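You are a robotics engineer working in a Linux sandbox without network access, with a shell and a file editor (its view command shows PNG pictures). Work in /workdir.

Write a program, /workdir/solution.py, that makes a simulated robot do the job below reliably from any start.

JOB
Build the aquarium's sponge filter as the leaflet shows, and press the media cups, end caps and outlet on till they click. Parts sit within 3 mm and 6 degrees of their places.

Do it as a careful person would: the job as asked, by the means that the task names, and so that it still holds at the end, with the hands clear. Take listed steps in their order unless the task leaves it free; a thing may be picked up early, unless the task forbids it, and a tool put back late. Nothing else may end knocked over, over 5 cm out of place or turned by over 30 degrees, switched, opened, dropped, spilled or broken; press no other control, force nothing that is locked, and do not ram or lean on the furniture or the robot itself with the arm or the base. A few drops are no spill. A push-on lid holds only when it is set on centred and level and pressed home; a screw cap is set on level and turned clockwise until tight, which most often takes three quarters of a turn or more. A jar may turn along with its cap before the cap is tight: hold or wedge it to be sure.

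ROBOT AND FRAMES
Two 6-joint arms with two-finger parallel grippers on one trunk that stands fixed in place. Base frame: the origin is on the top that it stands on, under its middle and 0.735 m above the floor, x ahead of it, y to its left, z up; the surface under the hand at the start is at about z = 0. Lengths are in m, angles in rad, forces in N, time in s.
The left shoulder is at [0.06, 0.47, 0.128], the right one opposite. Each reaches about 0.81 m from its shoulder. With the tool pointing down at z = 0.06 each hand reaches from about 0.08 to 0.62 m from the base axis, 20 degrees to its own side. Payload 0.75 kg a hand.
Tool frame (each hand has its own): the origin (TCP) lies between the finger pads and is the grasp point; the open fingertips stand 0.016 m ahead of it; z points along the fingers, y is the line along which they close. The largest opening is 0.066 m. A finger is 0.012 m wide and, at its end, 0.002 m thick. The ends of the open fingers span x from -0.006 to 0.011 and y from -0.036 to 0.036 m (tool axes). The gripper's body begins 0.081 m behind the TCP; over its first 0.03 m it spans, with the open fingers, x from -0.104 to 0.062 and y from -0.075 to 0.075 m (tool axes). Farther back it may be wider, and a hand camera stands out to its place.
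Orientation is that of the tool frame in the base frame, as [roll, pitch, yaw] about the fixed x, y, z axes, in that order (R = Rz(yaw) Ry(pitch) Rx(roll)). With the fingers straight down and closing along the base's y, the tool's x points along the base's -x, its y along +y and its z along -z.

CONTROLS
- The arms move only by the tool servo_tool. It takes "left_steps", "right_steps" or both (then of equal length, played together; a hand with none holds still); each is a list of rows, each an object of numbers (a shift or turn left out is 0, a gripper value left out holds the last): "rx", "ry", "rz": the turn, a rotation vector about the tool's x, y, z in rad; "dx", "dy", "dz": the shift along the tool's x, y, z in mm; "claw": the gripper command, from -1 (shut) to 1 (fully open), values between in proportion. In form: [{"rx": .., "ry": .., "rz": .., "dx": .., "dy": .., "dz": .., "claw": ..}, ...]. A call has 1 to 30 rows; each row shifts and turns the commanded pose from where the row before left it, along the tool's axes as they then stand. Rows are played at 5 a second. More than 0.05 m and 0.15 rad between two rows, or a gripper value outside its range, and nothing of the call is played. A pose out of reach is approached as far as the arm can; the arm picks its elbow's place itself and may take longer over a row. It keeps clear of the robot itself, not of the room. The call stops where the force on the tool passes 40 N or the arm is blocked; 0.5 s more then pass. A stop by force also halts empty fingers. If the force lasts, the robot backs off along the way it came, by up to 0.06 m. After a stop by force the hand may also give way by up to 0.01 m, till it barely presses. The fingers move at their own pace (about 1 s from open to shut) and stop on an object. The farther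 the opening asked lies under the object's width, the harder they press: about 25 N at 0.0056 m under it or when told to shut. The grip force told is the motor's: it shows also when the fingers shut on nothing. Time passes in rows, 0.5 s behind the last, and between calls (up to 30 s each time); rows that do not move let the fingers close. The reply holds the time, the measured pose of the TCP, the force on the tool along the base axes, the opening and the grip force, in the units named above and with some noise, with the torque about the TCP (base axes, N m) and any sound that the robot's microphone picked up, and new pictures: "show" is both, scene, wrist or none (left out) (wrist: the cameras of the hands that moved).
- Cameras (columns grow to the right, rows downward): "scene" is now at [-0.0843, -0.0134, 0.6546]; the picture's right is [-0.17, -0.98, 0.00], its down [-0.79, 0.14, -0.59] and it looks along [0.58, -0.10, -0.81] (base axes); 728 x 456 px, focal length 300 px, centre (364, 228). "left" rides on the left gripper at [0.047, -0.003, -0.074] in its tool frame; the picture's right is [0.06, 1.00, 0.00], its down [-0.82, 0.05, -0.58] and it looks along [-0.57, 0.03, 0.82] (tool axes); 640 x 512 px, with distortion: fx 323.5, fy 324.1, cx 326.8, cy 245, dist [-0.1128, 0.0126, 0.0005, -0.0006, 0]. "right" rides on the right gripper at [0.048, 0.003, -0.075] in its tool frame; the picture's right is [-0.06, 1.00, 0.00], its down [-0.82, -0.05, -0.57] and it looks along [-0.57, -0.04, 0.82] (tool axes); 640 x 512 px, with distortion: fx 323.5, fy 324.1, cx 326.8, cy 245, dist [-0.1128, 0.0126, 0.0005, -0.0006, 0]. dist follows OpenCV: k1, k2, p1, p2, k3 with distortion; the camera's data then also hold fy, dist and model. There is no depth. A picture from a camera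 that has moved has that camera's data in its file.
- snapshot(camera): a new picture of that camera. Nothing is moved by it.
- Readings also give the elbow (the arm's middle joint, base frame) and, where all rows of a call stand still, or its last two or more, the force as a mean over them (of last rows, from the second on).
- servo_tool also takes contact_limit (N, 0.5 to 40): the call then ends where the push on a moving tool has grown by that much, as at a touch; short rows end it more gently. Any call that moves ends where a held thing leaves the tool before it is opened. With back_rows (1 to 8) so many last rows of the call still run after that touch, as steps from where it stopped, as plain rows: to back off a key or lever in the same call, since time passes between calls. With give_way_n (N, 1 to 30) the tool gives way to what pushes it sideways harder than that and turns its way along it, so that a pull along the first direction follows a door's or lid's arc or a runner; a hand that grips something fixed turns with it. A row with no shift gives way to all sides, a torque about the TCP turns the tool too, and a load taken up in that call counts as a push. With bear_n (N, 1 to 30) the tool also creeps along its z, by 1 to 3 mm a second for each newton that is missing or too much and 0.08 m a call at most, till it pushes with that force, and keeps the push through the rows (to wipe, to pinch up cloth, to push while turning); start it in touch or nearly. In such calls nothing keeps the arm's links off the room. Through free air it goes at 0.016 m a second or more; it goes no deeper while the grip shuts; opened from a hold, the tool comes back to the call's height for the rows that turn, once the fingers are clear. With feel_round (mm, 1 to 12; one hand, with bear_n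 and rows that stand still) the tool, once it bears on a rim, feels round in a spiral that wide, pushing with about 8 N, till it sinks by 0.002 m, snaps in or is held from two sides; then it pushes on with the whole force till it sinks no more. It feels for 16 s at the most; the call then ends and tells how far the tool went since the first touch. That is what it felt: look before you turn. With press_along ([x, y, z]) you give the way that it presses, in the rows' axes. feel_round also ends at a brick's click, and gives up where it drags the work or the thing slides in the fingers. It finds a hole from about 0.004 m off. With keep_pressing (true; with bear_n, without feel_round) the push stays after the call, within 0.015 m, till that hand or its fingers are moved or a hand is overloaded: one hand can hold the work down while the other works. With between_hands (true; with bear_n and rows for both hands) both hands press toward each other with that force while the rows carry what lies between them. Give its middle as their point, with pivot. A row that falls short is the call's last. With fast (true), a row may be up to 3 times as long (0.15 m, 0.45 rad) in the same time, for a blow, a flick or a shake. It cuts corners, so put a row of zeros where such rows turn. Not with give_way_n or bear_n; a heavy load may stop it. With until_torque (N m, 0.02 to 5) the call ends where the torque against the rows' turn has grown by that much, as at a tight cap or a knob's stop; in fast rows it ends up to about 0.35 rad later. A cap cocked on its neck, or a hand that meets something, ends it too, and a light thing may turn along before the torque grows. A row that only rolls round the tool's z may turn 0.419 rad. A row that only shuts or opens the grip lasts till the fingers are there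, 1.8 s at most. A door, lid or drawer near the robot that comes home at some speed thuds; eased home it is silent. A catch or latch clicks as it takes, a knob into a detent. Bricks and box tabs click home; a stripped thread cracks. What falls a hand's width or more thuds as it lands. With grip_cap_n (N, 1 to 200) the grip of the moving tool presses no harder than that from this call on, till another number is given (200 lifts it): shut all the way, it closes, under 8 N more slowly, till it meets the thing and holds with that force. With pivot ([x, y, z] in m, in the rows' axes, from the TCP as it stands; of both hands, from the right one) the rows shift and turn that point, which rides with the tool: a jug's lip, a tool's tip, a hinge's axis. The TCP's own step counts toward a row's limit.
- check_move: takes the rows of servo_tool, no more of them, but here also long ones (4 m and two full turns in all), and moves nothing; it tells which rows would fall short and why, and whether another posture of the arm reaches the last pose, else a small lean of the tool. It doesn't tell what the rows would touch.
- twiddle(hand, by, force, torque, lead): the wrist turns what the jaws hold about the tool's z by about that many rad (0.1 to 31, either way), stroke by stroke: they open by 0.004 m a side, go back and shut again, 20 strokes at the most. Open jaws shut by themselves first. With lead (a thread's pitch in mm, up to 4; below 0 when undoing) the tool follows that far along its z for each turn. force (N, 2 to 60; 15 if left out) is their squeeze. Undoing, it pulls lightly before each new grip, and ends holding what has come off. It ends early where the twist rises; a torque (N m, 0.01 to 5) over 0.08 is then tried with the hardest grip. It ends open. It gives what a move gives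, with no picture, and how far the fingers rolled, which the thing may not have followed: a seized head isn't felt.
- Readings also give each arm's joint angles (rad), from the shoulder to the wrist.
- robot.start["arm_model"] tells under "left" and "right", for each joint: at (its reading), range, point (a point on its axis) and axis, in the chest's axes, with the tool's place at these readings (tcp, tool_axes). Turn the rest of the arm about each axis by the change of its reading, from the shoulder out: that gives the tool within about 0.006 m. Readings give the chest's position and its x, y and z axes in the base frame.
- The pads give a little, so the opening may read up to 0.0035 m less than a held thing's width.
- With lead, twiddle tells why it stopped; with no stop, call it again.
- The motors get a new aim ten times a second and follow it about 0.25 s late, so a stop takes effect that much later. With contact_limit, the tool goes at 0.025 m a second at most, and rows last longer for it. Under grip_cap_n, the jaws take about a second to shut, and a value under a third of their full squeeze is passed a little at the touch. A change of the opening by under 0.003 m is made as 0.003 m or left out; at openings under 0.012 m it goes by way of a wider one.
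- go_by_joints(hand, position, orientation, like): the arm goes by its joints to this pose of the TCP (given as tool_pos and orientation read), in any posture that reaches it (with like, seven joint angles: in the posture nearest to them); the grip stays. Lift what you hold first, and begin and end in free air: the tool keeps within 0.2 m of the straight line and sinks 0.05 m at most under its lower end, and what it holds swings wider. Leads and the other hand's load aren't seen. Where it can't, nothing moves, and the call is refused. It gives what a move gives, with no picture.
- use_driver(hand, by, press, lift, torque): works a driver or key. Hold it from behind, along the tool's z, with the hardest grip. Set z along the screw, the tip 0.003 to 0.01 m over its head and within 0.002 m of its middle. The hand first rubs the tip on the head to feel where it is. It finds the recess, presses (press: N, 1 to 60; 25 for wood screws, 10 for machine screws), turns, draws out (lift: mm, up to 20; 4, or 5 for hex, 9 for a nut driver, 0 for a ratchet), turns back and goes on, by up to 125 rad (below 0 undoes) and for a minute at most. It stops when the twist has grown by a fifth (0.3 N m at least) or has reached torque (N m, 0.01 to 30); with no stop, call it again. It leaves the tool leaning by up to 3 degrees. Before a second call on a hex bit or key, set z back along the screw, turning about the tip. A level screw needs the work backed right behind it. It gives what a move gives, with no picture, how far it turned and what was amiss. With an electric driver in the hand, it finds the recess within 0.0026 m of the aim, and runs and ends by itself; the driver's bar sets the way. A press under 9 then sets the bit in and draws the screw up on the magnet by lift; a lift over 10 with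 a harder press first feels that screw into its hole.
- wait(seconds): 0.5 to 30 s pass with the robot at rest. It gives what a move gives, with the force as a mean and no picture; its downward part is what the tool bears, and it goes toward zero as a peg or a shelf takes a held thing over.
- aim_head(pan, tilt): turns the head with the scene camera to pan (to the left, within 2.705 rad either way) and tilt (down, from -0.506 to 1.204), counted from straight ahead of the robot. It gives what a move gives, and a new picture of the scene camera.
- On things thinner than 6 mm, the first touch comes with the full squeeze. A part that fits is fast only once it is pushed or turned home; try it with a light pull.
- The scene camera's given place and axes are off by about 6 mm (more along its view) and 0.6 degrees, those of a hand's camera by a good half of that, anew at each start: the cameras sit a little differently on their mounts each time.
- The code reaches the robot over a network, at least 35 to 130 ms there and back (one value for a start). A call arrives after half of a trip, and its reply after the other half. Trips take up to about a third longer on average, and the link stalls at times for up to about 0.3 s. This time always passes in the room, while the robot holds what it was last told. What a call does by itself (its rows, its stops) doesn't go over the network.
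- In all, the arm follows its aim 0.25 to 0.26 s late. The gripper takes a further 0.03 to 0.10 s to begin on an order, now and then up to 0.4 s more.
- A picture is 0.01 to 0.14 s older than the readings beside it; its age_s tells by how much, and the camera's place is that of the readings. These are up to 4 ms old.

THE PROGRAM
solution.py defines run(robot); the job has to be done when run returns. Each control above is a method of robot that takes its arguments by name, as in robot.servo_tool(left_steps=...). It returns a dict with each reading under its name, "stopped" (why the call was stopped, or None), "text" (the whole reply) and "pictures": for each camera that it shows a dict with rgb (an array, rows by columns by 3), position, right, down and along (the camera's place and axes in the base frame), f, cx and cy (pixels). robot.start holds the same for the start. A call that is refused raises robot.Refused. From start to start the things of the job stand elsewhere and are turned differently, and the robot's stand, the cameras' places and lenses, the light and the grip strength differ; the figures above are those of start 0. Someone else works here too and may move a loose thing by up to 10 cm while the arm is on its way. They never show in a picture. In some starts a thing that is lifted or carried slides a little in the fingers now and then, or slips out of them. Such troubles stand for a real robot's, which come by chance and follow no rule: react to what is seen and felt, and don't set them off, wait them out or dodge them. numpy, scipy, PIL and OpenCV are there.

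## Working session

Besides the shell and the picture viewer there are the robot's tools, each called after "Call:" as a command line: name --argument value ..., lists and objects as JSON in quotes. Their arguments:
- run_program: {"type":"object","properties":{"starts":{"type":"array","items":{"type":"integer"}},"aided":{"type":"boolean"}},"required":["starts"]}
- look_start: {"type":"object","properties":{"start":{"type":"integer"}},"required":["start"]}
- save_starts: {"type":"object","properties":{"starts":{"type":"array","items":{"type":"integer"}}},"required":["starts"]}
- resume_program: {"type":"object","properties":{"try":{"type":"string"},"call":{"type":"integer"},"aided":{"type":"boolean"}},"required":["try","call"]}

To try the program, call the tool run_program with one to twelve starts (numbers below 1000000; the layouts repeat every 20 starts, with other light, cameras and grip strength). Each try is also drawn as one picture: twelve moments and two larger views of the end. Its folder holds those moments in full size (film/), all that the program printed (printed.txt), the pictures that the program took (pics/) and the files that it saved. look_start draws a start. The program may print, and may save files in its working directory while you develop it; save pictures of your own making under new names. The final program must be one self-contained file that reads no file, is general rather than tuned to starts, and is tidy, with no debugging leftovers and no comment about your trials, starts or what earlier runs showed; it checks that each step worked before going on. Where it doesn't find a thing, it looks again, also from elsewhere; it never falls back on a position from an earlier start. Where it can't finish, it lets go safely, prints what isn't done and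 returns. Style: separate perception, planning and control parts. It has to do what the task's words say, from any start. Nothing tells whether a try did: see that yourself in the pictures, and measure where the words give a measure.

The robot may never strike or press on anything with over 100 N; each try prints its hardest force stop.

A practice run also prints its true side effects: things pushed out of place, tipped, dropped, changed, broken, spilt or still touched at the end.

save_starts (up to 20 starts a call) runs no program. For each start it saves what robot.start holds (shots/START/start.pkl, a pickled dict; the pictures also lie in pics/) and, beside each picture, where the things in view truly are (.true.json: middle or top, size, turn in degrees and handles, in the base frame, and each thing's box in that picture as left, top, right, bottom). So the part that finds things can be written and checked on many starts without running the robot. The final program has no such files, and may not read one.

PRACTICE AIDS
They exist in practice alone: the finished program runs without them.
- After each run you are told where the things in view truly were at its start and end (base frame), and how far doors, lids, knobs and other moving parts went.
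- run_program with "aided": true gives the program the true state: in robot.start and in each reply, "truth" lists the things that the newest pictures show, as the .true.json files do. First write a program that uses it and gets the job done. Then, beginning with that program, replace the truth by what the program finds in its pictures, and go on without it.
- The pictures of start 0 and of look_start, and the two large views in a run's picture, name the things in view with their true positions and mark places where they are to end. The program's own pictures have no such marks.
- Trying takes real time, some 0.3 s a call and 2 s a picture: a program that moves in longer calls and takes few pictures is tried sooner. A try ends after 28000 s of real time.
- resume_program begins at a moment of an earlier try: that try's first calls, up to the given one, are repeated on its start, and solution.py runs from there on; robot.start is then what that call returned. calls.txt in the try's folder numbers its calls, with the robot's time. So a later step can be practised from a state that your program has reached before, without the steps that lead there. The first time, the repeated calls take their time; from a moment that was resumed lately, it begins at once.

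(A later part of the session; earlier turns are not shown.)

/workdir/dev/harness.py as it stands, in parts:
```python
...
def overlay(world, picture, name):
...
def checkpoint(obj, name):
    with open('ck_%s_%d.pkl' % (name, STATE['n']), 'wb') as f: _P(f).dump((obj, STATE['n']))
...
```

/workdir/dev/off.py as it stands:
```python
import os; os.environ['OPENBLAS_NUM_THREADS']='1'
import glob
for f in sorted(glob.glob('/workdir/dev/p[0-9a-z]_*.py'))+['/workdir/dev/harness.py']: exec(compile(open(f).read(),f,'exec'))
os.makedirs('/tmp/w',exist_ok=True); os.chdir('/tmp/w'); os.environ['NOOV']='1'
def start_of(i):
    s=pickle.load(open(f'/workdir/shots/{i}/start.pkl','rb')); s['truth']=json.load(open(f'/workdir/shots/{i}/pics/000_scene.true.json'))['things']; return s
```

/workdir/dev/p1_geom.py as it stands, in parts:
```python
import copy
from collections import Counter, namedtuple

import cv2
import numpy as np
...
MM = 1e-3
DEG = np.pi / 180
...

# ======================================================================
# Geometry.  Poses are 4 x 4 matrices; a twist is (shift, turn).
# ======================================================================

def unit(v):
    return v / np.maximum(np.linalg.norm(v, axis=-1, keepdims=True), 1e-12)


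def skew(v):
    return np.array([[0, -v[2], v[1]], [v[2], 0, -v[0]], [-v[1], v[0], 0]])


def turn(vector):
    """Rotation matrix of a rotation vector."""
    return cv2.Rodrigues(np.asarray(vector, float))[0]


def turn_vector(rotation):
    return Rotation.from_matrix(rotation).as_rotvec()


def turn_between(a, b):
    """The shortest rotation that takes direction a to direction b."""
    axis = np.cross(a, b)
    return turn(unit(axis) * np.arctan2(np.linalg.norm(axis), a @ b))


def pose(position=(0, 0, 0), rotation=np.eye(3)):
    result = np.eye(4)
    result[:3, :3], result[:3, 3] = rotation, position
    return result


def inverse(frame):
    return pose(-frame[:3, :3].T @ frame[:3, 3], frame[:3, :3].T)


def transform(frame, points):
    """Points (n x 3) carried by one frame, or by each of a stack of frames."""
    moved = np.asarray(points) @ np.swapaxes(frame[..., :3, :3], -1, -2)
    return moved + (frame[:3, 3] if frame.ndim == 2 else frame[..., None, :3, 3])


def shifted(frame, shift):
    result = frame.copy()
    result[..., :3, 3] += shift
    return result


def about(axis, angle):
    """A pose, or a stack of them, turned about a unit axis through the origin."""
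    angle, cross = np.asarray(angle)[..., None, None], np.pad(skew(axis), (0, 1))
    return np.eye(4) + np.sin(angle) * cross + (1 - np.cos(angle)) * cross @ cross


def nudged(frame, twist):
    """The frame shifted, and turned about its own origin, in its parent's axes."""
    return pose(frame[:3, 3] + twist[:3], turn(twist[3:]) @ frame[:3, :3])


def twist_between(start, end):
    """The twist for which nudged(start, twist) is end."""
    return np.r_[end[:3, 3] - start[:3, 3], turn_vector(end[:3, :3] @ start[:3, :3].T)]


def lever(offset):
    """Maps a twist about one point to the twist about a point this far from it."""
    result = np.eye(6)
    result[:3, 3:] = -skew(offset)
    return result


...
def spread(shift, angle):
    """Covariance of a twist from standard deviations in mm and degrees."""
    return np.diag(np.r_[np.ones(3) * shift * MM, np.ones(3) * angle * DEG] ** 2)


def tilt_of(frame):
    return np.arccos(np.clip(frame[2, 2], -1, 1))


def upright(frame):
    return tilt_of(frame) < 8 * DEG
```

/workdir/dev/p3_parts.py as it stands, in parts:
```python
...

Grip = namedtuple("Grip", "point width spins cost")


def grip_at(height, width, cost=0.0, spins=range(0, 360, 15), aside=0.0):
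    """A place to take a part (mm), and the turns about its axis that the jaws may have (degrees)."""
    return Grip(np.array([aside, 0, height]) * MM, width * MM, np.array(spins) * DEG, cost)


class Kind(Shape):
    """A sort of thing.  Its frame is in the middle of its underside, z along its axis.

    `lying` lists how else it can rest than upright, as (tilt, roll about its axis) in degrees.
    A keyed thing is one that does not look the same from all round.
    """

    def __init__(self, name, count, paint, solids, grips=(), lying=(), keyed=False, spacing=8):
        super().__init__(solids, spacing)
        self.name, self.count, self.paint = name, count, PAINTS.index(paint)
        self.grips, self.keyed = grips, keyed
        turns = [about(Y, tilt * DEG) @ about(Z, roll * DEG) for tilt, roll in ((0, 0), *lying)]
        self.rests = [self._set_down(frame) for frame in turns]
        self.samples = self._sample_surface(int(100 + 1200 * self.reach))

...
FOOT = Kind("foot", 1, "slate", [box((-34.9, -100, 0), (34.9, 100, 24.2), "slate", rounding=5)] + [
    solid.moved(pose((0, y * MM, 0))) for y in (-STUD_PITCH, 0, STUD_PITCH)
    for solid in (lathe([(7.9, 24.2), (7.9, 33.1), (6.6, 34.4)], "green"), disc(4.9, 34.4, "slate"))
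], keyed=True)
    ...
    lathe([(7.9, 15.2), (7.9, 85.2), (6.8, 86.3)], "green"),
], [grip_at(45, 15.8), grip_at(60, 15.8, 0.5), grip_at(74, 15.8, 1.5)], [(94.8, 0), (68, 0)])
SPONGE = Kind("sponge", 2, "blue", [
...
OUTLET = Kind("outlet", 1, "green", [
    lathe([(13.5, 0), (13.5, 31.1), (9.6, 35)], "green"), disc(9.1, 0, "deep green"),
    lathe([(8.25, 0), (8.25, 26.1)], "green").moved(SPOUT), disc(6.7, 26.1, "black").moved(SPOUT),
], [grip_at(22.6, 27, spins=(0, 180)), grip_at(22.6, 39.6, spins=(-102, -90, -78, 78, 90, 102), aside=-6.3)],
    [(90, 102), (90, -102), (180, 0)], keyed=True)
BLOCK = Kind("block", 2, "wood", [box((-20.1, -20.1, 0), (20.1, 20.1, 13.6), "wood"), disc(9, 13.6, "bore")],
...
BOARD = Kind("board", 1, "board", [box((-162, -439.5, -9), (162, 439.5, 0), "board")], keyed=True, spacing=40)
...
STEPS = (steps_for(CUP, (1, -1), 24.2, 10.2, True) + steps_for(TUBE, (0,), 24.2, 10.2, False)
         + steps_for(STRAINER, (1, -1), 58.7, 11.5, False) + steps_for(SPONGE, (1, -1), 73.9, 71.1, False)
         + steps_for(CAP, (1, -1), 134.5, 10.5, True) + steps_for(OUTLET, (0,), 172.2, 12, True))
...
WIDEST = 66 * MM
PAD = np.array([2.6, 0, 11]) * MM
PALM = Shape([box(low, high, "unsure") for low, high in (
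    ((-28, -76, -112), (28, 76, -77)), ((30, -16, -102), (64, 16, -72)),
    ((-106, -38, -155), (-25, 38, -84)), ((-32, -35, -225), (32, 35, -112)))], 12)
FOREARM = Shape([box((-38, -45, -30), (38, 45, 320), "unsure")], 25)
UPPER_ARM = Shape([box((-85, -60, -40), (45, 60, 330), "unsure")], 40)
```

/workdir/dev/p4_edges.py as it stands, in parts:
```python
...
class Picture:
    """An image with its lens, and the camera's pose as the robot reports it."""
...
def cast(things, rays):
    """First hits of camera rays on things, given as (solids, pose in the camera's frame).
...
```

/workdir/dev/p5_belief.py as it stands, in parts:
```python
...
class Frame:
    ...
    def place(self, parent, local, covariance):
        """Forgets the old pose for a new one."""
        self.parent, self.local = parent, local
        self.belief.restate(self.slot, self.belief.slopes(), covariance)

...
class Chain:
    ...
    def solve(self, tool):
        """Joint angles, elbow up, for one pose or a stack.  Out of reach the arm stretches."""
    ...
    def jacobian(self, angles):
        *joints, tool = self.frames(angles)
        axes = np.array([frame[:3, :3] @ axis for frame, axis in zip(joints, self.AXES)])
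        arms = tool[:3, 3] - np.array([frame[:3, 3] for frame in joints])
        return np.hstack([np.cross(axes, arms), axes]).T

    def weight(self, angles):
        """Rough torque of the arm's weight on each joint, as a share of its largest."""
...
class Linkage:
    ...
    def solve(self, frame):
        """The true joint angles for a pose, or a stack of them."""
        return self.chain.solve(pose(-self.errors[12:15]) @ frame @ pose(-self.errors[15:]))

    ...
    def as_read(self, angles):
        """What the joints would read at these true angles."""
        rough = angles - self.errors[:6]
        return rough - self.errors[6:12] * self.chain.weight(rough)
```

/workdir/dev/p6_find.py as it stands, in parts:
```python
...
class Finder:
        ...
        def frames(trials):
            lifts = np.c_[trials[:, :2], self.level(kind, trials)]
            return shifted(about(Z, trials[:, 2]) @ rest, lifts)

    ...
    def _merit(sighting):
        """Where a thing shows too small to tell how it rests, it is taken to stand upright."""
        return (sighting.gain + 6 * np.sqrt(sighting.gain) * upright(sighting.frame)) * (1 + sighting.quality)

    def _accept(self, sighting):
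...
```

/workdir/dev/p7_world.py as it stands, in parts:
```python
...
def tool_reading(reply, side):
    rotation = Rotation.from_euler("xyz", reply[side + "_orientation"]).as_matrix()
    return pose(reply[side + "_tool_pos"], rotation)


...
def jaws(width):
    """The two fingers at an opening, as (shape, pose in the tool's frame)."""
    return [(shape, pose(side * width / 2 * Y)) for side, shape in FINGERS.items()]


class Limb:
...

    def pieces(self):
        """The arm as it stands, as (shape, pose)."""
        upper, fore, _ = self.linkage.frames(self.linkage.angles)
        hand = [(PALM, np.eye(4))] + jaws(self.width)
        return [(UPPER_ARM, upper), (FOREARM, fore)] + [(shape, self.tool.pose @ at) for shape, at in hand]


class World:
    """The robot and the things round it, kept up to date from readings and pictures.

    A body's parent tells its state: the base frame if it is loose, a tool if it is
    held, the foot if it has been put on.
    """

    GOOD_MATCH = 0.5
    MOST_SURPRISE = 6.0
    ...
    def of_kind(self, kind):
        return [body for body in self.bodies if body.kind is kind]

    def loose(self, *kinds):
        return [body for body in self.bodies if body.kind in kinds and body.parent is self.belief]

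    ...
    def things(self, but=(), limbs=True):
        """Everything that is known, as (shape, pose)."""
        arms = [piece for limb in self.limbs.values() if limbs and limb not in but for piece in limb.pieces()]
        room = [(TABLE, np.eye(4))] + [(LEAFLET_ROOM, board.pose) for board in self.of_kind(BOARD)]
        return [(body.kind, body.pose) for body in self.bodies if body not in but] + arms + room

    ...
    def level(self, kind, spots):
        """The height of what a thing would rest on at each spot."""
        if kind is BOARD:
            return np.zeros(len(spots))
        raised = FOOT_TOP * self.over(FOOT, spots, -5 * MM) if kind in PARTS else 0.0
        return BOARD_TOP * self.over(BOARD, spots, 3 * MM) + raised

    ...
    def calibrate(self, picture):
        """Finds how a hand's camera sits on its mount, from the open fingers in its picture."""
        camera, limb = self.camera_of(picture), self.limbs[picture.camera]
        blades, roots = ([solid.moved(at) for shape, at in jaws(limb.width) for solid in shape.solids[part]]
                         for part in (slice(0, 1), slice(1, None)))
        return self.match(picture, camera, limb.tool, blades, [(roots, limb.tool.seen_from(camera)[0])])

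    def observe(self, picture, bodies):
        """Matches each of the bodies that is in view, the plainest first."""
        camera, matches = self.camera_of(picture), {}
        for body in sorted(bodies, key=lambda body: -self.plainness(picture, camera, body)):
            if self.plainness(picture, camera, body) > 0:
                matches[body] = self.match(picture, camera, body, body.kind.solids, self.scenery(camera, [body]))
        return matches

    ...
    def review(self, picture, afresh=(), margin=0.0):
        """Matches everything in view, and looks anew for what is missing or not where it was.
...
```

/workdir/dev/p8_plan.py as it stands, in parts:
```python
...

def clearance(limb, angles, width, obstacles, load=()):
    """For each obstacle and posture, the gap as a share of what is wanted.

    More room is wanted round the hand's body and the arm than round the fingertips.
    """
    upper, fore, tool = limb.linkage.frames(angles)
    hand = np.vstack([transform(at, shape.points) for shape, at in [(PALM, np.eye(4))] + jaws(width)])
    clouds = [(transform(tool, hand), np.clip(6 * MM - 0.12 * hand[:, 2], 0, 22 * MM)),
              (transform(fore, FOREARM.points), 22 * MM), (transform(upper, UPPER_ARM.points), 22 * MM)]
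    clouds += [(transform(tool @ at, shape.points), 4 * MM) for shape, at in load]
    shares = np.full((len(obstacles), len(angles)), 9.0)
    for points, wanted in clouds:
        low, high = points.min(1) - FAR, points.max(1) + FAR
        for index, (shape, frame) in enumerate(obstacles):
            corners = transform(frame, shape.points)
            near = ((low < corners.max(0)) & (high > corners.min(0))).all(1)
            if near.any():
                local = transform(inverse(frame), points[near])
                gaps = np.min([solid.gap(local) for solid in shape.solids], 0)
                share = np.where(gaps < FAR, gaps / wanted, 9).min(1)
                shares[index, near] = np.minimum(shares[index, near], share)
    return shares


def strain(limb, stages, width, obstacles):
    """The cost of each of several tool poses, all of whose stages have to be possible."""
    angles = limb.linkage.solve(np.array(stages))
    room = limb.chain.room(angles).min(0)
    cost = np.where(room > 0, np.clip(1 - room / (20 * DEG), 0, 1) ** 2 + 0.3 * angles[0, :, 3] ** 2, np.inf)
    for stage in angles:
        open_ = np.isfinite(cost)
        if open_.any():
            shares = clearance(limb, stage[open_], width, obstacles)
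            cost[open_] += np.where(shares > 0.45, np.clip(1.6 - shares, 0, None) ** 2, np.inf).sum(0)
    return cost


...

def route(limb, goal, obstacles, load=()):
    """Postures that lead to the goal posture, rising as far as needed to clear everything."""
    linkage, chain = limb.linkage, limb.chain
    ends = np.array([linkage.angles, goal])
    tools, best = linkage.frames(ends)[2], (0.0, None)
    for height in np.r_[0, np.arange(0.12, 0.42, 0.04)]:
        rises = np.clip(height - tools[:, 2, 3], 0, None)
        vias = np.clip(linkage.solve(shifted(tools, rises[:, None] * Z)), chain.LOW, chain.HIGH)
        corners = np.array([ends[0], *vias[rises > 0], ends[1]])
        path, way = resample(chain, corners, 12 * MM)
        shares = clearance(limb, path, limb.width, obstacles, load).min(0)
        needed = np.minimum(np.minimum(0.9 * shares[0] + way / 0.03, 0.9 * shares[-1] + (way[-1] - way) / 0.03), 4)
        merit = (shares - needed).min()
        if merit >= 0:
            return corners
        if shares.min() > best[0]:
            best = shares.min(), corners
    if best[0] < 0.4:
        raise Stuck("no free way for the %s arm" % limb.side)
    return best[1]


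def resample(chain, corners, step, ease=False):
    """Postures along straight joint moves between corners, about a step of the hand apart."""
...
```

View /tmp/a.png

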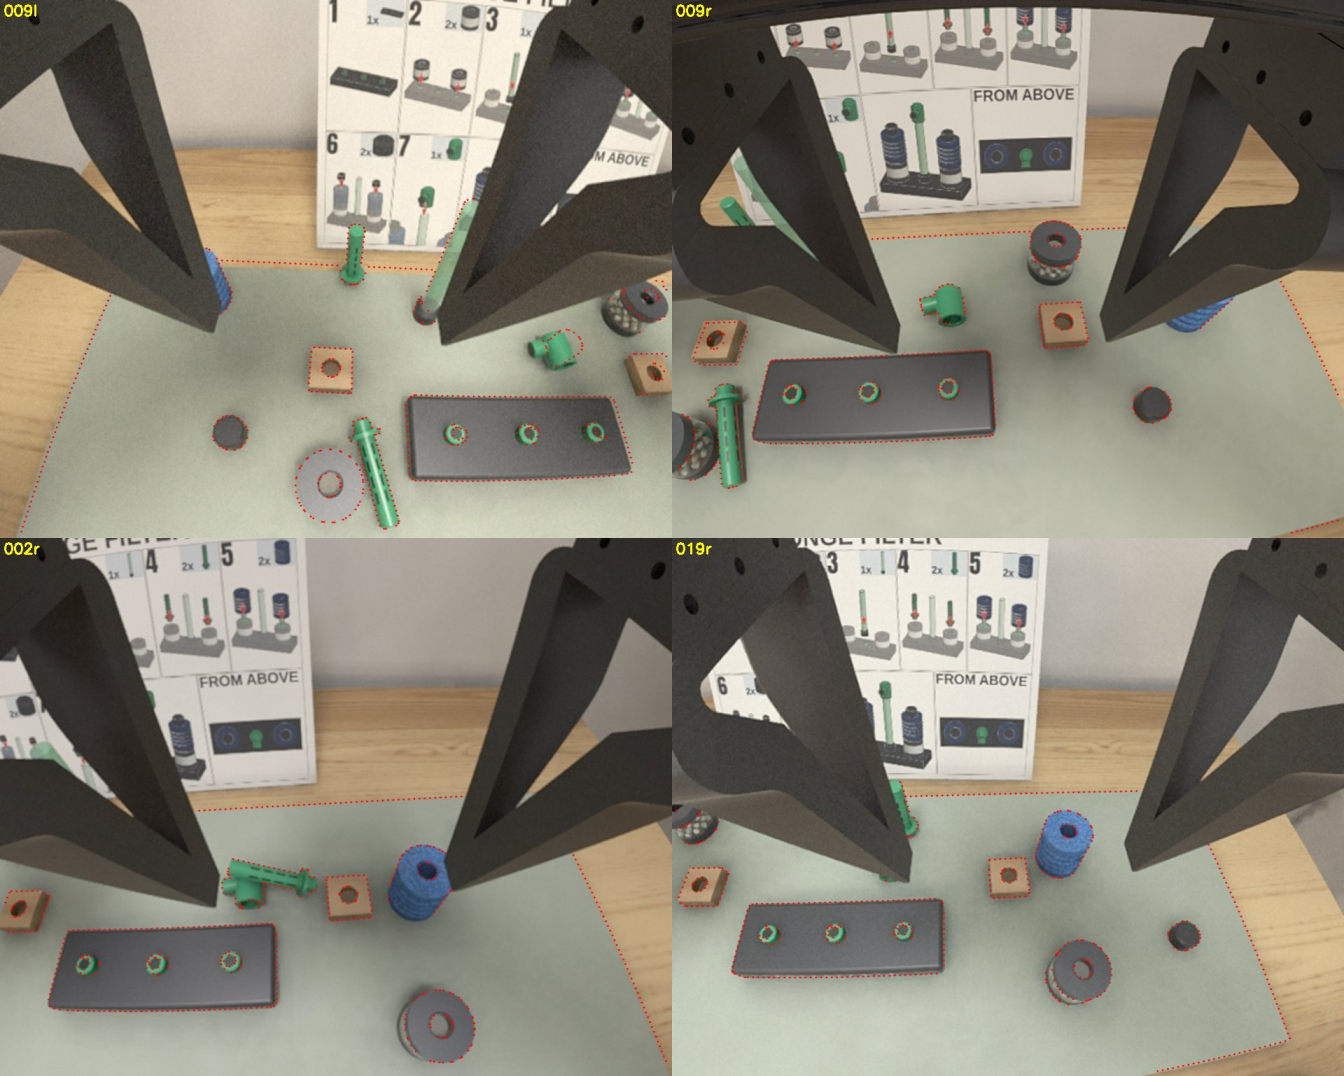

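```bash
cd /workdir/dev; python3 - <<'E'
s=open('p6_find.py').read()
s=s.replace('''        """Where a thing shows too small to tell how it rests, it is taken to stand upright."""
        return (sighting.gain + 6 * np.sqrt(sighting.gain) * upright(sighting.frame)) * (1 + sighting.quality)
''','''        """Where a round thing shows too small to tell how it rests, it is taken to stand upright."""
        usual = upright(sighting.frame) and not sighting.kind.keyed
        return (sighting.gain + 6 * np.sqrt(sighting.gain) * usual) * (1 + sighting.quality)
''')
open('p6_find.py','w').write(s)
s=open('p7_world.py').read()
old=s[s.index('    def pieces(self):'):s.index('class World:')]
s=s.replace(old,'''    def pieces(self, tool=None):
        """The arm as it stands, or with its tool at another pose, as (shape, pose)."""
        tool = self.tool.pose if tool is None else tool
        upper, fore, _ = self.linkage.frames(self.linkage.solve(tool))
        hand = [(PALM, np.eye(4))] + jaws(self.width)
        return [(UPPER_ARM, upper), (FOREARM, fore)] + [(shape, tool @ at) for shape, at in hand]


''')
open('p7_world.py','w').write(s)
s=open('p3_parts.py').read()
s=s.replace("spins=(-102, -90, -78, 78, 90, 102), aside=-6.3)]","spins=(-90, 90), aside=-6.3)]")
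s=s.replace("def grip_at(height, width, cost=0.0, spins=range(0, 360, 15), aside=0.0):","ALL_ROUND = np.arange(0, 360, 15)\n\n\ndef grip_at(height, width, cost=0.0, spins=ALL_ROUND, aside=0.0):").replace('spins cost")\n\n\nALL','spins cost")\nALL')
open('p3_parts.py','w').write(s)
s=open('p8_plan.py').read()
clear=s[s.index('def clearance('):s.index('def strain(')]
route=s[s.index('def route('):]
new='''

# ======================================================================
# Planning: how to hold a part, with which arm, from where to watch, and the way there.
# ======================================================================

class Stuck(Exception):
    """The work cannot go on in the way that was tried."""


JAW_PLAY = 6.5 * MM
STAND_OFF = 55 * MM
HOVER = 22 * MM
PITCHES = np.arange(-150, 181, 10) * DEG
SIGHT_LINE = np.array([-np.sin(14 * DEG), 0, np.cos(14 * DEG)])

Hold = namedtuple("Hold", "tools width cost")
Site = namedtuple("Site", "frame obstacles rise")
Carry = namedtuple("Carry", "cost limb width take put")
NO_CARRY = Carry(np.inf, None, None, None, None)


def opening_for(width):
    return min(width + 2 * JAW_PLAY, WIDEST)


def backed_off(tool, distance):
    """The tool drawn up and back from where it holds a part."""
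    return shifted(tool, distance * unit(Z - tool[..., :3, 2]))


def holds_of(kind):
    """The ways to hold a part.  Each lists tool poses, in the part's frame, that are all alike."""
    holds = []
    for grip, pitch, shallow in product(kind.grips, PITCHES, (False, True)):
        pad = PAD + shallow * 3 * MM * Z
        tools = pose(grip.point) @ about(Z, grip.spins) @ about(Y, np.pi - pitch) @ pose(-pad)
        holds += [Hold(alike, grip.width, grip.cost + 1.5 * shallow)
                  for alike in (tools[:, None] if kind.keyed else [tools])]
    return holds


def squared(kind, frame):
    """The pose of a round part that lies, rolled so that its y is level."""
    if kind.keyed or abs(frame[2, 2]) > 0.95:
        return frame
    return frame @ about(Z, np.arctan2(frame[2, 1], frame[2, 0]))


'''+clear+'''def awkwardness(limb, tools):
    """What tool poses cost whatever stands round them: joints near their ends, twist and slant."""
    angles = limb.linkage.solve(tools)
    room, slant = limb.chain.room(angles), np.arccos(np.clip(-tools[..., 2, 2], -1, 1))
    cost = (2 * np.clip(1 - room / (20 * DEG), 0, 1) ** 2 + 0.3 * angles[..., 3] ** 2
            + ((slant - 25 * DEG) / (35 * DEG)) ** 2)
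    return np.where((room > 0) & (slant < 82 * DEG) & (np.abs(tools[..., 2, 1]) < 0.35), cost, np.inf)


def crowding(limb, tools, width, obstacles):
    """What tool poses cost for being close to obstacles."""
    angles = limb.linkage.solve(tools)
    shares = clearance(limb, angles, width, obstacles)
    cost = np.where(shares > 0.45, np.clip(1.6 - shares, 0, None) ** 2, np.inf).sum(0)
    return np.where(limb.chain.room(angles) > 0, cost, np.inf)


def best_tool(limb, kind, hold, site):
    """The least cost of a hold on a part at a site, with the way in and out, and the tool's pose."""
    tools = squared(kind, site.frame) @ hold.tools
    costs, obstacles = awkwardness(limb, tools), site.obstacles + [(kind, site.frame)]
    for stage in (tools, backed_off(tools, STAND_OFF / 2), backed_off(tools, STAND_OFF),
                  shifted(tools, site.rise * Z)):
        possible = np.isfinite(costs)
        if possible.any():
            costs[possible] += crowding(limb, stage[possible], opening_for(hold.width), obstacles)
    return costs.min(), tools[costs.argmin()]


def plan_carry(limbs, kind, take, put, limit=np.inf):
    """The best way to bring a part from one site to another, if one costs less than the limit."""
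    holds, options, best = holds_of(kind), [], NO_CARRY
    tools = np.array([hold.tools for hold in holds])
    for limb in limbs:
        taking, putting = (awkwardness(limb, squared(kind, site.frame) @ tools).min(1) for site in (take, put))
        options += [(hold.cost + a + b, b, limb, hold) for hold, a, b in zip(holds, taking, putting)]
    for least, putting, limb, hold in sorted(options, key=lambda option: option[0]):
        if least >= limit:
            break
        taking, start = best_tool(limb, kind, hold, take)
        if hold.cost + taking + putting < limit:
            putting, end = best_tool(limb, kind, hold, put)
            if hold.cost + taking + putting < limit:
                best = Carry(hold.cost + taking + putting, limb, hold.width, start, end)
                limit = best.cost
    return best


def viewpoint(limb, target, slant, obstacles, screens):
    """A tool pose from which the hand's camera sees round a point, about so far from straight down."""
    heading, pitch, distance = (a.ravel() for a in np.meshgrid(
        np.arange(0, 360, 15) * DEG, np.arange(-30, 61, 15) * DEG, (0.16, 0.2, 0.25)))
    back = shifted(np.tile(np.eye(4), (len(pitch), 1, 1)), -limb.mount[:3, 3] - distance[:, None] * SIGHT_LINE)
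    tools = shifted(about(Z, heading) @ about(Y, np.pi - pitch) @ back, target)
    seen_slant = np.arccos(-tools[:, 2, :3] @ SIGHT_LINE)
    costs = 0.5 * awkwardness(limb, tools) + ((seen_slant - slant) / (25 * DEG)) ** 2 + 15 * distance
    marks = target + np.random.default_rng(0).uniform(-15 * MM, 15 * MM, (40, 3))
    best = np.inf, None
    for index in np.argsort(costs):
        if costs[index] >= best[0]:
            break
        eye = transform(tools[index], limb.mount[:3, 3])
        depth = cast([(shape.solids, shifted(frame, -eye)) for shape, frame in screens], unit(marks - eye))[1]
        cost = costs[index] + 8 * np.mean(depth < distance[index] - 35 * MM)
        if cost < best[0]:
            cost += crowding(limb, tools[index, None], limb.width, obstacles)[0]
            best = min(best, (cost, tools[index]), key=lambda option: option[0])
    return best[1]


'''+route
open('p8_plan.py','w').write(new)
s=open('p1_geom.py').read()
s=s.replace("namedtuple\n","namedtuple\nfrom itertools import product\n",1)
open('p1_geom.py','w').write(s)
E
cat > plan1.py <<'E'
exec(open('/workdir/dev/off.py').read())
for i in map(int,sys.argv[1:]):
    s=start_of(i); w=World(s); P={c:Picture(c,s['pictures'][c]) for c in ('scene','left','right')}
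    for c in ('left','right'): w.calibrate(P[c])
    w.review(P['scene'])
    for c in ('left','right'): w.observe(P[c],w.bodies)
    for c in ('left','right'): w.review(P[c],[b for b in w.bodies if not upright(b.pose) or b.kind is OUTLET])
    foot=w.of_kind(FOOT)[0]; print(i,end=': '); t=time.time()
    for step in STEPS:
        best=NO_CARRY,None
        for b in w.loose(step.kind):
            ob=w.things([b],limbs=False)
            c=plan_carry(w.limbs.values(),step.kind,Site(b.pose,ob,0.03),Site(foot.pose@step.seat,ob,step.depth+HOVER),best[0].cost)
            if c.cost<best[0].cost or best[1] is None: best=c,b
        c,b=best
        print(step.kind.name.split()[-1][:3]+('' if upright(b.pose) else '_'),'%s%.1f/%d/%d'%(c.limb.side[0],c.cost,180-tilt_of(c.take)/DEG,180-tilt_of(c.put)/DEG) if c.limb else 'NONE',end=', ')
        b.place(foot,step.seat,spread(.1,.1))
    print('%.0fs'%(time.time()-t),flush=True)
E
(python3 plan1.py 0 1 2 3 4 5 6 7 8 9 > /tmp/f1 2>&1 & python3 plan1.py 10 11 12 13 14 15 16 17 18 19 > /tmp/f2 2>&1; wait); cat /tmp/f1 /tmp/f2
```

```text
0: cup r0.2/19/20, cup l0.3/20/19, tub r0.9/39/40, str l0.4/29/29, str r0.4/29/30, spo l0.3/30/29, spo r0.3/30/30, cap l0.4/19/19, cap r0.9/10/10, out_ NONE, 5s
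1: cup l0.2/20/20, cup r0.2/20/20, tub r0.9/39/40, str r0.8/40/40, str r0.4/30/29, spo l0.3/20/20, spo r0.2/29/29, cap_ r1.0/49/29, cap l1.9/29/30, out_ r2.5/39/49, 6s
2: cup l0.2/19/19, cup r0.2/19/20, tub l0.9/39/39, str l0.4/29/29, str_ r1.5/14/60, spo l0.2/30/29, spo r0.2/19/20, cap l0.9/20/19, cap_ r2.1/39/60, out_ NONE, 4s
3: cup l0.2/20/20, cup l0.2/19/20, tub l1.0/40/39, str l0.4/29/29, str r0.4/29/30, spo l0.2/20/20, spo r0.2/20/20, cap l1.5/9/10, cap r0.9/20/20, out_ r3.8/30/60, 6s
4: cup r0.2/19/21, cup l0.3/20/19, tub r0.9/40/41, str l0.4/30/29, str r0.4/29/30, spo l0.3/20/20, spo r0.2/20/21, cap l1.3/10/9, cap NONE, out_ NONE, 4s
5: cup l0.2/19/19, cup r0.2/20/19, tub r0.8/40/39, str l0.4/30/29, str r0.4/30/29, spo l0.2/30/29, spo r0.2/30/29, cap l0.4/19/19, cap r0.4/20/20, out_ NONE, 5s
6: cup l0.2/19/20, cup r0.2/19/19, tub l0.9/39/40, str l0.4/29/30, str r0.4/30/29, spo l0.2/20/20, spo r0.2/29/29, cap l0.8/19/20, cap r0.8/29/29, out_ NONE, 6s
7: cup l0.2/19/19, cup r0.2/19/21, Traceback (most recent call last):
  File "/workdir/dev/plan1.py", line 16, in <module>
    print(step.kind.name.split()[-1][:3]+('' if upright(b.pose) else '_'),'%s%.1f/%d/%d'%(c.limb.side[0],c.cost,180-tilt_of(c.take)/DEG,180-tilt_of(c.put)/DEG) if c.limb else 'NONE',end=', ')
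                                                        ^^^^^^
AttributeError: 'NoneType' object has no attribute 'pose'
10: cup r0.2/29/30, cup l0.2/20/20, tub r0.9/39/39, str l0.4/30/30, str r0.4/30/30, spo l0.2/20/20, spo r0.3/19/20, cap l0.3/20/20, cap r0.6/19/19, out_ r3.4/32/59, 4s
11: cup r0.2/19/20, cup l0.3/30/29, tub r0.9/39/39, str l0.4/29/29, str l1.3/40/40, spo l0.3/30/29, spo r0.2/30/30, cap r0.3/19/20, cap l1.0/30/29, out_ r3.6/39/50, 5s
12: cup l0.2/20/20, cup r0.2/20/20, tub l1.0/40/39, str l0.4/29/29, str l0.7/29/30, spo l0.3/20/20, spo r0.3/19/20, cap l1.4/10/10, cap_ r2.7/39/59, out_ r11.9/12/80, 6s
13: cup r0.2/19/21, cup l0.2/30/29, tub r0.9/40/39, str l0.4/29/29, str_ NONE, spo l0.3/20/19, spo r0.2/20/20, cap l0.7/20/19, cap r1.0/10/10, out_ r4.1/29/60, 5s
14: cup r0.2/19/20, cup l0.3/19/19, tub r0.9/40/40, str l0.4/29/29, str l1.4/39/40, spo l0.3/19/20, spo r0.2/30/30, cap r0.5/20/20, cap l1.1/30/29, out_ NONE, 5s
15: cup l0.2/20/20, cup r0.2/29/30, tub l1.0/29/29, str l0.4/30/29, str r0.4/29/30, spo l0.2/29/29, spo r0.3/30/30, cap l1.0/9/10, cap r0.8/19/20, out_ r3.9/25/60, 5s
16: cup r0.2/20/20, cup l0.2/20/19, tub l0.9/39/39, str l0.4/30/29, str r0.4/30/30, spo l0.2/29/29, spo r0.2/20/19, cap l0.6/19/19, cap r1.1/9/10, out_ NONE, 5s
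17: cup l0.2/19/20, cup r0.2/20/20, tub l0.9/39/39, str l0.4/29/29, str l0.5/30/30, spo l0.3/19/19, spo r0.2/20/20, cap l0.5/19/19, cap r1.0/20/20, out_ NONE, 4s
18: cup r0.2/29/30, cup r0.2/20/19, tub l0.8/40/39, str l0.4/29/29, str r0.8/40/40, spo l0.2/20/19, spo r0.2/30/29, cap r0.3/20/20, cap l2.7/40/39, out_ NONE, 5s
19: cup l0.2/19/20, cup r0.2/20/20, tub l0.8/39/40, str r0.5/30/30, str r0.4/29/30, spo l0.3/19/20, spo r0.2/20/19, cap r0.6/20/19, cap l2.7/40/40, out_ NONE, 5s
```

```bash
cd /workdir/dev; cat > p9_control.py <<'E'


# ======================================================================
# Control, part 1: moving a soft arm exactly.
# ======================================================================

def claw_for(width):
    return float(np.clip(2 * width / WIDEST - 1, -1, 1))


class Arm:
    """Drives one arm.  Its joints trail their aims by friction and load; both are made up for."""

    FRICTION = np.array([0.2, 0.72, 0.55, 0.22, 0.3, 0.25]) * DEG
    DROOP = np.array([0, -1.55, -0.55, 0, -0.1, 0]) * DEG
    STIFFNESS = np.array([43, 265, 227, 10, 37, 10])
    MOST_ROWS = 30

    def __init__(self, robot, limb):
        self.robot, self.limb, self.chain = robot, limb, limb.chain
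        self.aim, self.clicks = self._aims(limb.linkage.read, 0), 0

    def _aims(self, postures, leads):
        return postures + leads + self.DROOP * self.chain.weight(postures)

    def _lead(self):
        """By how much the joints' aims are ahead of them."""
        return self.aim - self._aims(self.limb.linkage.read, 0)

    def _send(self, rows, **options):
        """Plays rows and takes in the readings.  Returns why they were stopped, if they were."""
        side = self.limb.side
        reply = self.robot.servo_tool(**{side + "_steps": rows}, **options)
        self.limb.follow(tool_reading(reply, side))
        self.limb.width = reply[side + "_width"]
        self.clicks += any(sound in str(reply.get("heard")) for sound in ("snap", "click"))
        return reply["stopped"]

    def _play(self, postures, leads, free, width=None):
        """Aims at each of the postures (as read) in turn, each with its lead on the joints."""
        aims, rows = np.vstack([self.aim, self._aims(postures, leads)]), []
        tools = self.chain.tool(aims)
        for before, after in zip(tools, tools[1:]):
            step = twist_between(np.eye(4), inverse(before) @ after)
            count = int(max(np.linalg.norm(step[:3]) / 0.045, np.linalg.norm(step[3:]) / 0.14)) + 1
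            values = step / count / np.r_[[MM] * 3, [1] * 3]
            rows += [dict(zip(("dx", "dy", "dz", "rx", "ry", "rz"), map(float, values))) for _ in range(count)]
        if width is not None:
            rows[0]["claw"] = claw_for(width)
        for first in range(0, len(rows), self.MOST_ROWS):
            stopped = self._send(rows[first:first + self.MOST_ROWS])
            if stopped:
                read = self.limb.linkage.read
                self.aim = read if "now the measured" in stopped else self._aims(read, 0)
                raise Stuck("the %s arm %s" % (self.limb.side, stopped))
        self.aim = aims[-1]
        if free:
            self.aim = self._aims(self.limb.linkage.read, np.clip(self._lead(), -self.FRICTION, self.FRICTION))

    def _postures(self, tools):
        return self.limb.linkage.solve(tools @ inverse(self.limb.tool.local))

    def _against_friction(self, trend):
        return self.FRICTION * np.tanh(trend / (0.12 * DEG))

    def follow(self, corners, step, free=True, width=None):
        """Goes through true postures at a step of the hand per row."""
        path = self.limb.linkage.as_read(resample(self.chain, corners, step, ease=True)[0])
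        index = np.r_[:len(path), len(path) - 1]
        trend = path[np.minimum(index + 2, len(path) - 1)] - path[np.maximum(index - 2, 0)]
        self._play(path[index], self._against_friction(trend), free, width)

    def glide(self, tool, step=10 * MM, **options):
        """Goes to a true pose of the tool along a straight line."""
        start = self.limb.tool.pose
        twist = twist_between(start, tool)
        shares = np.linspace(0, 1, int(np.linalg.norm(twist[:3]) / (10 * MM)) + 2)
        self.follow(self._postures(np.array([nudged(start, share * twist) for share in shares])), step, **options)

    def settle(self, tool, point, within, tries=5, **options):
        """Corrects the tool's pose till a point that rides on it is close enough, sideways above all."""
        for _ in range(tries):
            miss = transform(tool, point) - transform(self.limb.tool.pose, point)
            if np.hypot(*miss[:2]) < within and abs(miss[2]) < 2.5 * within:
                return
            self.glide(tool, 5 * MM, **options)

    def lean(self, tool, point, force):
        """Keeps the tool at a true pose, and bears straight down on a point that rides on it."""
        angles = self._postures(tool)
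        slopes = lever(tool[:3, :3] @ point) @ self.chain.jacobian(angles)
        down = np.r_[-Z, 0, 0, 0]
        lead = force * slopes.T @ down / self.STIFFNESS
        if force > 0:
            lead += self._against_friction(np.linalg.solve(slopes, 3 * MM * down))
        posture = self.limb.linkage.as_read(angles)
        former = self.aim - self._aims(posture, 0)
        self._play(np.array([posture] * 5), np.array([(former + lead) / 2] + [lead] * 4), free=False)

    def relax(self):
        """Stops pressing on whatever the hand or its load touches."""
        self.lean(self.limb.tool.pose, PAD, 0)

    def set_jaws(self, width, **options):
        self._send([{"claw": claw_for(width)}], **options)
E
cat >> p8_plan.py <<'E'


class Fitting:
    """A held part and its place, which rides on another body."""

    def __init__(self, limb, body, base, seat):
        self.limb, self.body, self.base, self.seat = limb, body, base, seat
        self.planned = limb.tool.pose

    def plan(self, width, obstacles, rise):
        """Chooses the tool's pose for the way in which the part now sits in the hand."""
        tool = inverse(self.body.local)
        hold = Hold(tool[None] if self.body.kind.keyed else about(Z, ALL_ROUND * DEG) @ tool, width, 0)
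        site = Site(self.base.pose @ self.seat, obstacles, rise)
        cost, self.planned = best_tool(self.limb, self.body.kind, hold, site)
        return cost

    def tool(self, height):
        """The tool's pose that holds the part square to its place and so far above it."""
        seat = self.base.pose @ self.seat
        if not self.body.kind.keyed:
            part = (self.planned @ self.body.local)[:3, :3]
            seat = pose(seat[:3, 3], turn_between(part[:, 2], seat[:3, 2]) @ part)
        return shifted(seat, height * Z) @ inverse(self.body.local)

    def height(self):
        return self.body.pose[2, 3] - (self.base.pose @ self.seat)[2, 3]

    def tip(self):
        """The middle of the part's underside, in the tool's frame."""
        return self.body.local[:3, 3]


def misfit_of(body, foot, step):
    """How far a part is from its place: sideways, in height, and in angle."""
    offset = inverse(foot.pose @ step.seat) @ body.pose
    angle = np.linalg.norm(turn_vector(offset[:3, :3])) if body.kind.keyed else tilt_of(offset)
    return np.hypot(*offset[:2, 3]), offset[2, 3], angle


Move = namedtuple("Move", "step body carry spot")


class Strategy:
    """Chooses the next move.  A part that could not go straight to its place is first set down anew."""

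    AWKWARD = 4.5

    def __init__(self, world):
        self.world, self.limbs = world, list(world.limbs.values())

    def forecast(self, steps):
        """For each step the best move, and what will stand round it by then."""
        world, used, fitted = self.world, [], []
        foot = world.of_kind(FOOT)[0].pose
        for step in steps:
            best, put = Move(step, None, NO_CARRY, None), None
            for body in world.loose(step.kind):
                if body not in used:
                    obstacles = world.things(used + [body], limbs=False) + fitted
                    site = Site(foot @ step.seat, obstacles, step.depth + HOVER)
                    take = Site(body.pose, obstacles, HOVER)
                    carry = plan_carry(self.limbs, step.kind, take, site, best.carry.cost)
                    if best.body is None or carry.cost < best.carry.cost:
                        best, put = Move(step, body, carry, None), site
            yield best, put
            used.append(best.body)
            fitted.append((step.kind, foot @ step.seat))

    def next_move(self, steps, may_relay):
        first = None
        for move, put in self.forecast(steps):
            first = first or move
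            if move.body and move.carry.cost > self.AWKWARD and may_relay(move.body):
                relay = self.relay(move, put)
                if relay.spot is not None:
                    return relay
        return first

    def relay(self, move, put):
        """A move that sets the part down where it is easier to take when its turn comes."""
        kind, limit, best = move.body.kind, move.carry.cost - 1, move
        obstacles = self.world.things([move.body], limbs=False)
        take = Site(move.body.pose, obstacles, HOVER)
        for spot, rest in product(self.free_spots(move.body), kind.rests[:kind.steady]):
            for yaw in np.arange(0, 360, 30) * DEG if kind.keyed or not upright(rest) else [0]:
                frame = pose(spot) @ about(Z, yaw) @ rest
                onward = plan_carry(self.limbs, kind, Site(frame, put.obstacles, HOVER), put, limit)
                if onward.limb:
                    there = plan_carry(self.limbs, kind, take, Site(frame, obstacles, HOVER), 3 * (limit - onward.cost))
                    if there.limb:
                        limit, best = onward.cost + there.cost / 3, Move(move.step, move.body, there, frame)
        return best

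    def free_spots(self, body):
        """The roomiest place on the board to either side of the foot, the nearer one first."""
        board = self.world.of_kind(BOARD)[0].pose
        grid = np.array([(x, y, 0) for x in np.arange(-0.11, 0.06, 0.015) for y in np.arange(-0.34, 0.35, 0.02)])
        spots = transform(board, grid)
        others = np.vstack([transform(other.pose, other.kind.points) for other in self.world.bodies
                            if other is not body and other.kind is not BOARD])
        room = np.linalg.norm(spots[:, None, :2] - others[:, :2], axis=2).min(1)
        merit = np.minimum(room, 0.11) - 0.2 * np.hypot(spots[:, 0] - 0.32, np.abs(spots[:, 1]) - 0.2)
        chosen = [spots[np.where(side * grid[:, 1] > 0, merit, -1).argmax()] for side in (-1, 1)]
        return sorted(chosen, key=lambda spot: np.linalg.norm(spot - body.pose[:3, 3]))
E
python3 - <<'E'
s=open('p3_parts.py').read()
s=s.replace('''    `lying` lists how else it can rest than upright, as (tilt, roll about its axis) in degrees.
''','''    `lying` lists how else it can be set down than upright, and `fallen` how else it may be found,
    both as (tilt, roll about its axis) in degrees.
''')
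s=s.replace("lying=(), keyed=False","lying=(), fallen=(), keyed=False").replace("((0, 0), *lying)]","((0, 0), *lying, *fallen)]")
s=s.replace("self.grips, self.keyed = grips, keyed","self.grips, self.keyed, self.steady = grips, keyed, 1 + len(lying)")
s=s.replace("[(94.8, 0), (68, 0)]","[(94.8, 0)], [(68, 0)]").replace("[(90, 102), (90, -102), (180, 0)]","[(90, 102), (90, -102)], [(180, 0)]")
open('p3_parts.py','w').write(s)
E
cat > plan2.py <<'E'
exec(open('/workdir/dev/off.py').read())
for i in map(int,sys.argv[1:]):
    s=start_of(i); w=World(s); P={c:Picture(c,s['pictures'][c]) for c in ('scene','left','right')}
    for c in ('left','right'): w.calibrate(P[c])
    w.review(P['scene'])
    for c in ('left','right'): w.observe(P[c],w.bodies)
    for c in ('left','right'): w.review(P[c],[b for b in w.bodies if not upright(b.pose) or b.kind is OUTLET])
    foot=w.of_kind(FOOT)[0]; print(i,end=': '); t=time.time(); S=Strategy(w); steps=list(STEPS); n=Counter()
    o=w.of_kind(OUTLET)[0].pose; print('outlet axis %d'%np.degrees(np.arctan2(o[1,2],o[0,2])),end=' ')
    while steps:
        m=S.next_move(steps,lambda b:n[b]<2); c=m.carry
        if m.spot is not None or c.cost>2 or m.step.kind is OUTLET:
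            print('%d:'%(10-len(steps))+m.step.kind.name.split()[-1][:3]+('' if m.body and upright(m.body.pose) else '_'),'%s%.1f/%d/%d'%(c.limb.side[0],c.cost,180-tilt_of(c.take)/DEG,180-tilt_of(c.put)/DEG) if c.limb else 'NONE','' if m.spot is None else '-> %s t%d'%((m.spot[:2,3]*1000).round(),tilt_of(m.spot)/DEG),end=', ')
        if m.spot is not None: m.body.place(w.belief,m.spot,spread(.1,.1)); n[m.body]+=1
        else:
            steps.pop(0)
            if m.body: m.body.place(foot,m.step.seat,spread(.1,.1))
    print('%.0fs'%(time.time()-t),flush=True)
E
(python3 plan2.py 0 1 2 3 4 5 6 7 8 9 > /tmp/f1 2>&1 & python3 plan2.py 10 11 12 13 14 15 16 17 18 19 > /tmp/f2 2>&1; wait); cat /tmp/f1 /tmp/f2
```

```text
Still running in the background as job /tmp/bash_jobs.1000/f6f07cc1c540 (pid 2480).
```

```bash
cat /tmp/f1 /tmp/f2
```

```text
0: outlet axis 4 0:out_ r2.5/6/11 -> [ 307. -243.] t90, 9:out_ r4.3/32/60 , 36s
1: outlet axis -93 9:out_ r2.5/39/49 , 26s
2: outlet axis 3 5:out_ r5.1/10/11 -> [ 236. -206.] t90, 8:cap_ r2.1/39/60 , 9:out_ r4.3/32/60 , 55s
3: outlet axis -148 9:out_ r3.8/30/60 , 28s
4: outlet axis -16 0:out_ r2.6/6/11 -> [ 312. -313.] t90, 8:cap NONE , 9:out_ r5.1/23/70 , 205s
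5: outlet axis 59 0:out_ r3.7/24/32 -> [ 237. -169.] t90, 9:out_ r4.4/32/60 , 36s
6: outlet axis -145 9:out_ NONE , 78s
7: outlet axis -167 0:out_ r6.0/32/50 -> [ 248. -324.] t0, 2:tub_ NONE , 9:out r0.2/29/28 , 30s
10: outlet axis -8 9:out_ r3.4/32/59 , 21s
11: outlet axis -104 9:out_ r3.6/39/50 , 27s
12: outlet axis 147 0:out_ l4.3/30/59 -> [246. 171.] t0, 8:cap_ r2.7/29/69 , 9:out l0.1/19/20 , 34s
13: outlet axis -179 0:str_ r2.1/15/15 -> [ 234. -199.] t94, 4:str_ r2.2/44/50 , 9:out_ r4.1/29/60 , 32s
14: outlet axis -20 9:out_ NONE , 97s
15: outlet axis -138 9:out_ r3.9/25/60 , 24s
16: outlet axis -79 9:out_ NONE , 98s
17: outlet axis -57 9:out_ NONE , 94s
18: outlet axis -146 0:out_ r2.3/13/11 -> [ 354. -310.] t90, 8:cap l2.7/40/39 , 9:out_ r4.3/32/60 , 36s
19: outlet axis 5 0:out_ r3.0/11/15 -> [ 240. -196.] t90, 8:cap l2.7/40/40 , 9:out_ r4.3/32/59 , 36s
```

```bash
kill -- -$(cat /tmp/bash_jobs.1000/f6f07cc1c540/pid); cd /workdir/dev; cat > mkw.py <<'E'
exec(open('/workdir/dev/off.py').read())
for i in map(int,sys.argv[1:]):
    s=start_of(i); w=World(s); P={c:Picture(c,s['pictures'][c]) for c in ('scene','left','right')}
    for c in ('left','right'): w.calibrate(P[c])
    w.review(P['scene'])
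    for c in ('left','right'): w.observe(P[c],w.bodies)
    for c in ('left','right'): w.review(P[c],[b for b in w.bodies if not upright(b.pose) or b.kind is OUTLET])
    checkpoint(w,'w%d'%i)
    for c in P: overlay(w,P[c],'%03d%s'%(i,c[0]))
    o=w.of_kind(OUTLET)[0]; ct=transform(o.pose,OUTLET.centre)
    print(i,'outlet',ct*1000,'axis',o.pose[:3,2],'spout',-o.pose[:3,0],'low',transform(o.pose,OUTLET.points)[:,2].min()*1000,[t['yaw'] for t in s['truth'] if t['name']=='outlet'])
E
(python3 mkw.py 0 1 2 3 4 5 6 7 8 9 > /tmp/f1 2>&1 & python3 mkw.py 10 11 12 13 14 15 16 17 18 19 > /tmp/f2 2>&1; wait); cat /tmp/f1 /tmp/f2
```

```text
0 outlet [ 468.51 -123.11   19.87] axis [ 0.99  0.08 -0.08] spout [-0.09  0.99 -0.09] low 6.042560283928203 [94.0]
1 outlet [413.47 -94.75  22.42] axis [-0.06 -1.    0.02] spout [ 0.99 -0.06 -0.12] low 9.44497069443901 [-3.0]
2 outlet [411.61 -87.6   20.47] axis [ 1.    0.06 -0.02] spout [-0.06  0.98 -0.17] low 8.091933078421672 [94.0]
3 outlet [482.57 -40.84  22.23] axis [-0.85 -0.52  0.03] spout [ 0.5  -0.84 -0.22] low 9.970950475676611 [-60.0]
4 outlet [418.92 -71.8   20.82] axis [ 0.96 -0.29 -0.04] spout [ 0.29  0.95 -0.11] low 7.626408332018671 [72.0]
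5 outlet [426.07 -28.28  21.71] axis [ 0.5   0.86 -0.11] spout [-0.87  0.48 -0.13] low 7.772981602315046 [153.0]
6 outlet [508.85 -38.92  20.33] axis [-0.83 -0.56  0.06] spout [ 0.53 -0.81 -0.23] low 7.720579826971203 [-56.0]
7 outlet [446.54 -95.64  21.45] axis [-0.96 -0.21  0.19] spout [ 0.16 -0.95 -0.26] low 7.063302347570495 [-80.0]
8 outlet [ 444.17 -164.67   19.25] axis [ 0.96  0.27 -0.02] spout [-0.27  0.95 -0.15] low 6.601339226217733 [105.0]
9 outlet [ 435.37 -119.74   22.21] axis [ 0.98  0.16 -0.07] spout [-0.17  0.98 -0.12] low 8.82764375252298 [98.0]
10 outlet [ 421.98 -237.44   20.53] axis [ 0.99 -0.15 -0.03] spout [ 0.14  0.98 -0.12] low 7.5425244479488915 [81.0]
11 outlet [ 456.27 -189.07   18.39] axis [-0.24 -0.97  0.02] spout [ 0.96 -0.24 -0.13] low 5.634577596150841 [-14.0]
12 outlet [445.53  -5.87  19.82] axis [-0.84  0.54  0.01] spout [-0.53 -0.83 -0.15] low 7.307195089023988 [-122.0]
13 outlet [ 510.53 -163.3    20.3 ] axis [-1.   -0.01  0.04] spout [ 0.   -0.98 -0.2 ] low 7.718948035238626 [-90.0]
14 outlet [ 368.68 -229.36   21.29] axis [ 0.94 -0.35 -0.04] spout [ 0.34  0.93 -0.13] low 8.286019010457807 [71.0]
15 outlet [441.64 -99.06  19.58] axis [-0.74 -0.66  0.11] spout [ 0.65 -0.75 -0.16] low 5.544686971189287 [-47.0]
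16 outlet [ 507.9  -198.46   24.02] axis [ 0.18 -0.98  0.02] spout [ 0.97  0.17 -0.18] low 11.67692288333615 [11.0]
17 outlet [ 480.66 -119.1    18.98] axis [ 0.54 -0.84 -0.01] spout [ 0.83  0.54 -0.11] low 6.236635034350954 [32.0]
18 outlet [ 413.32 -105.98   20.47] axis [-0.83 -0.55  0.04] spout [ 0.53 -0.82 -0.24] low 8.10530070032565 [-57.0]
19 outlet [ 422.29 -106.05   19.18] axis [ 0.99  0.1  -0.04] spout [-0.1   0.98 -0.14] low 6.238812066360548 [96.0]
```

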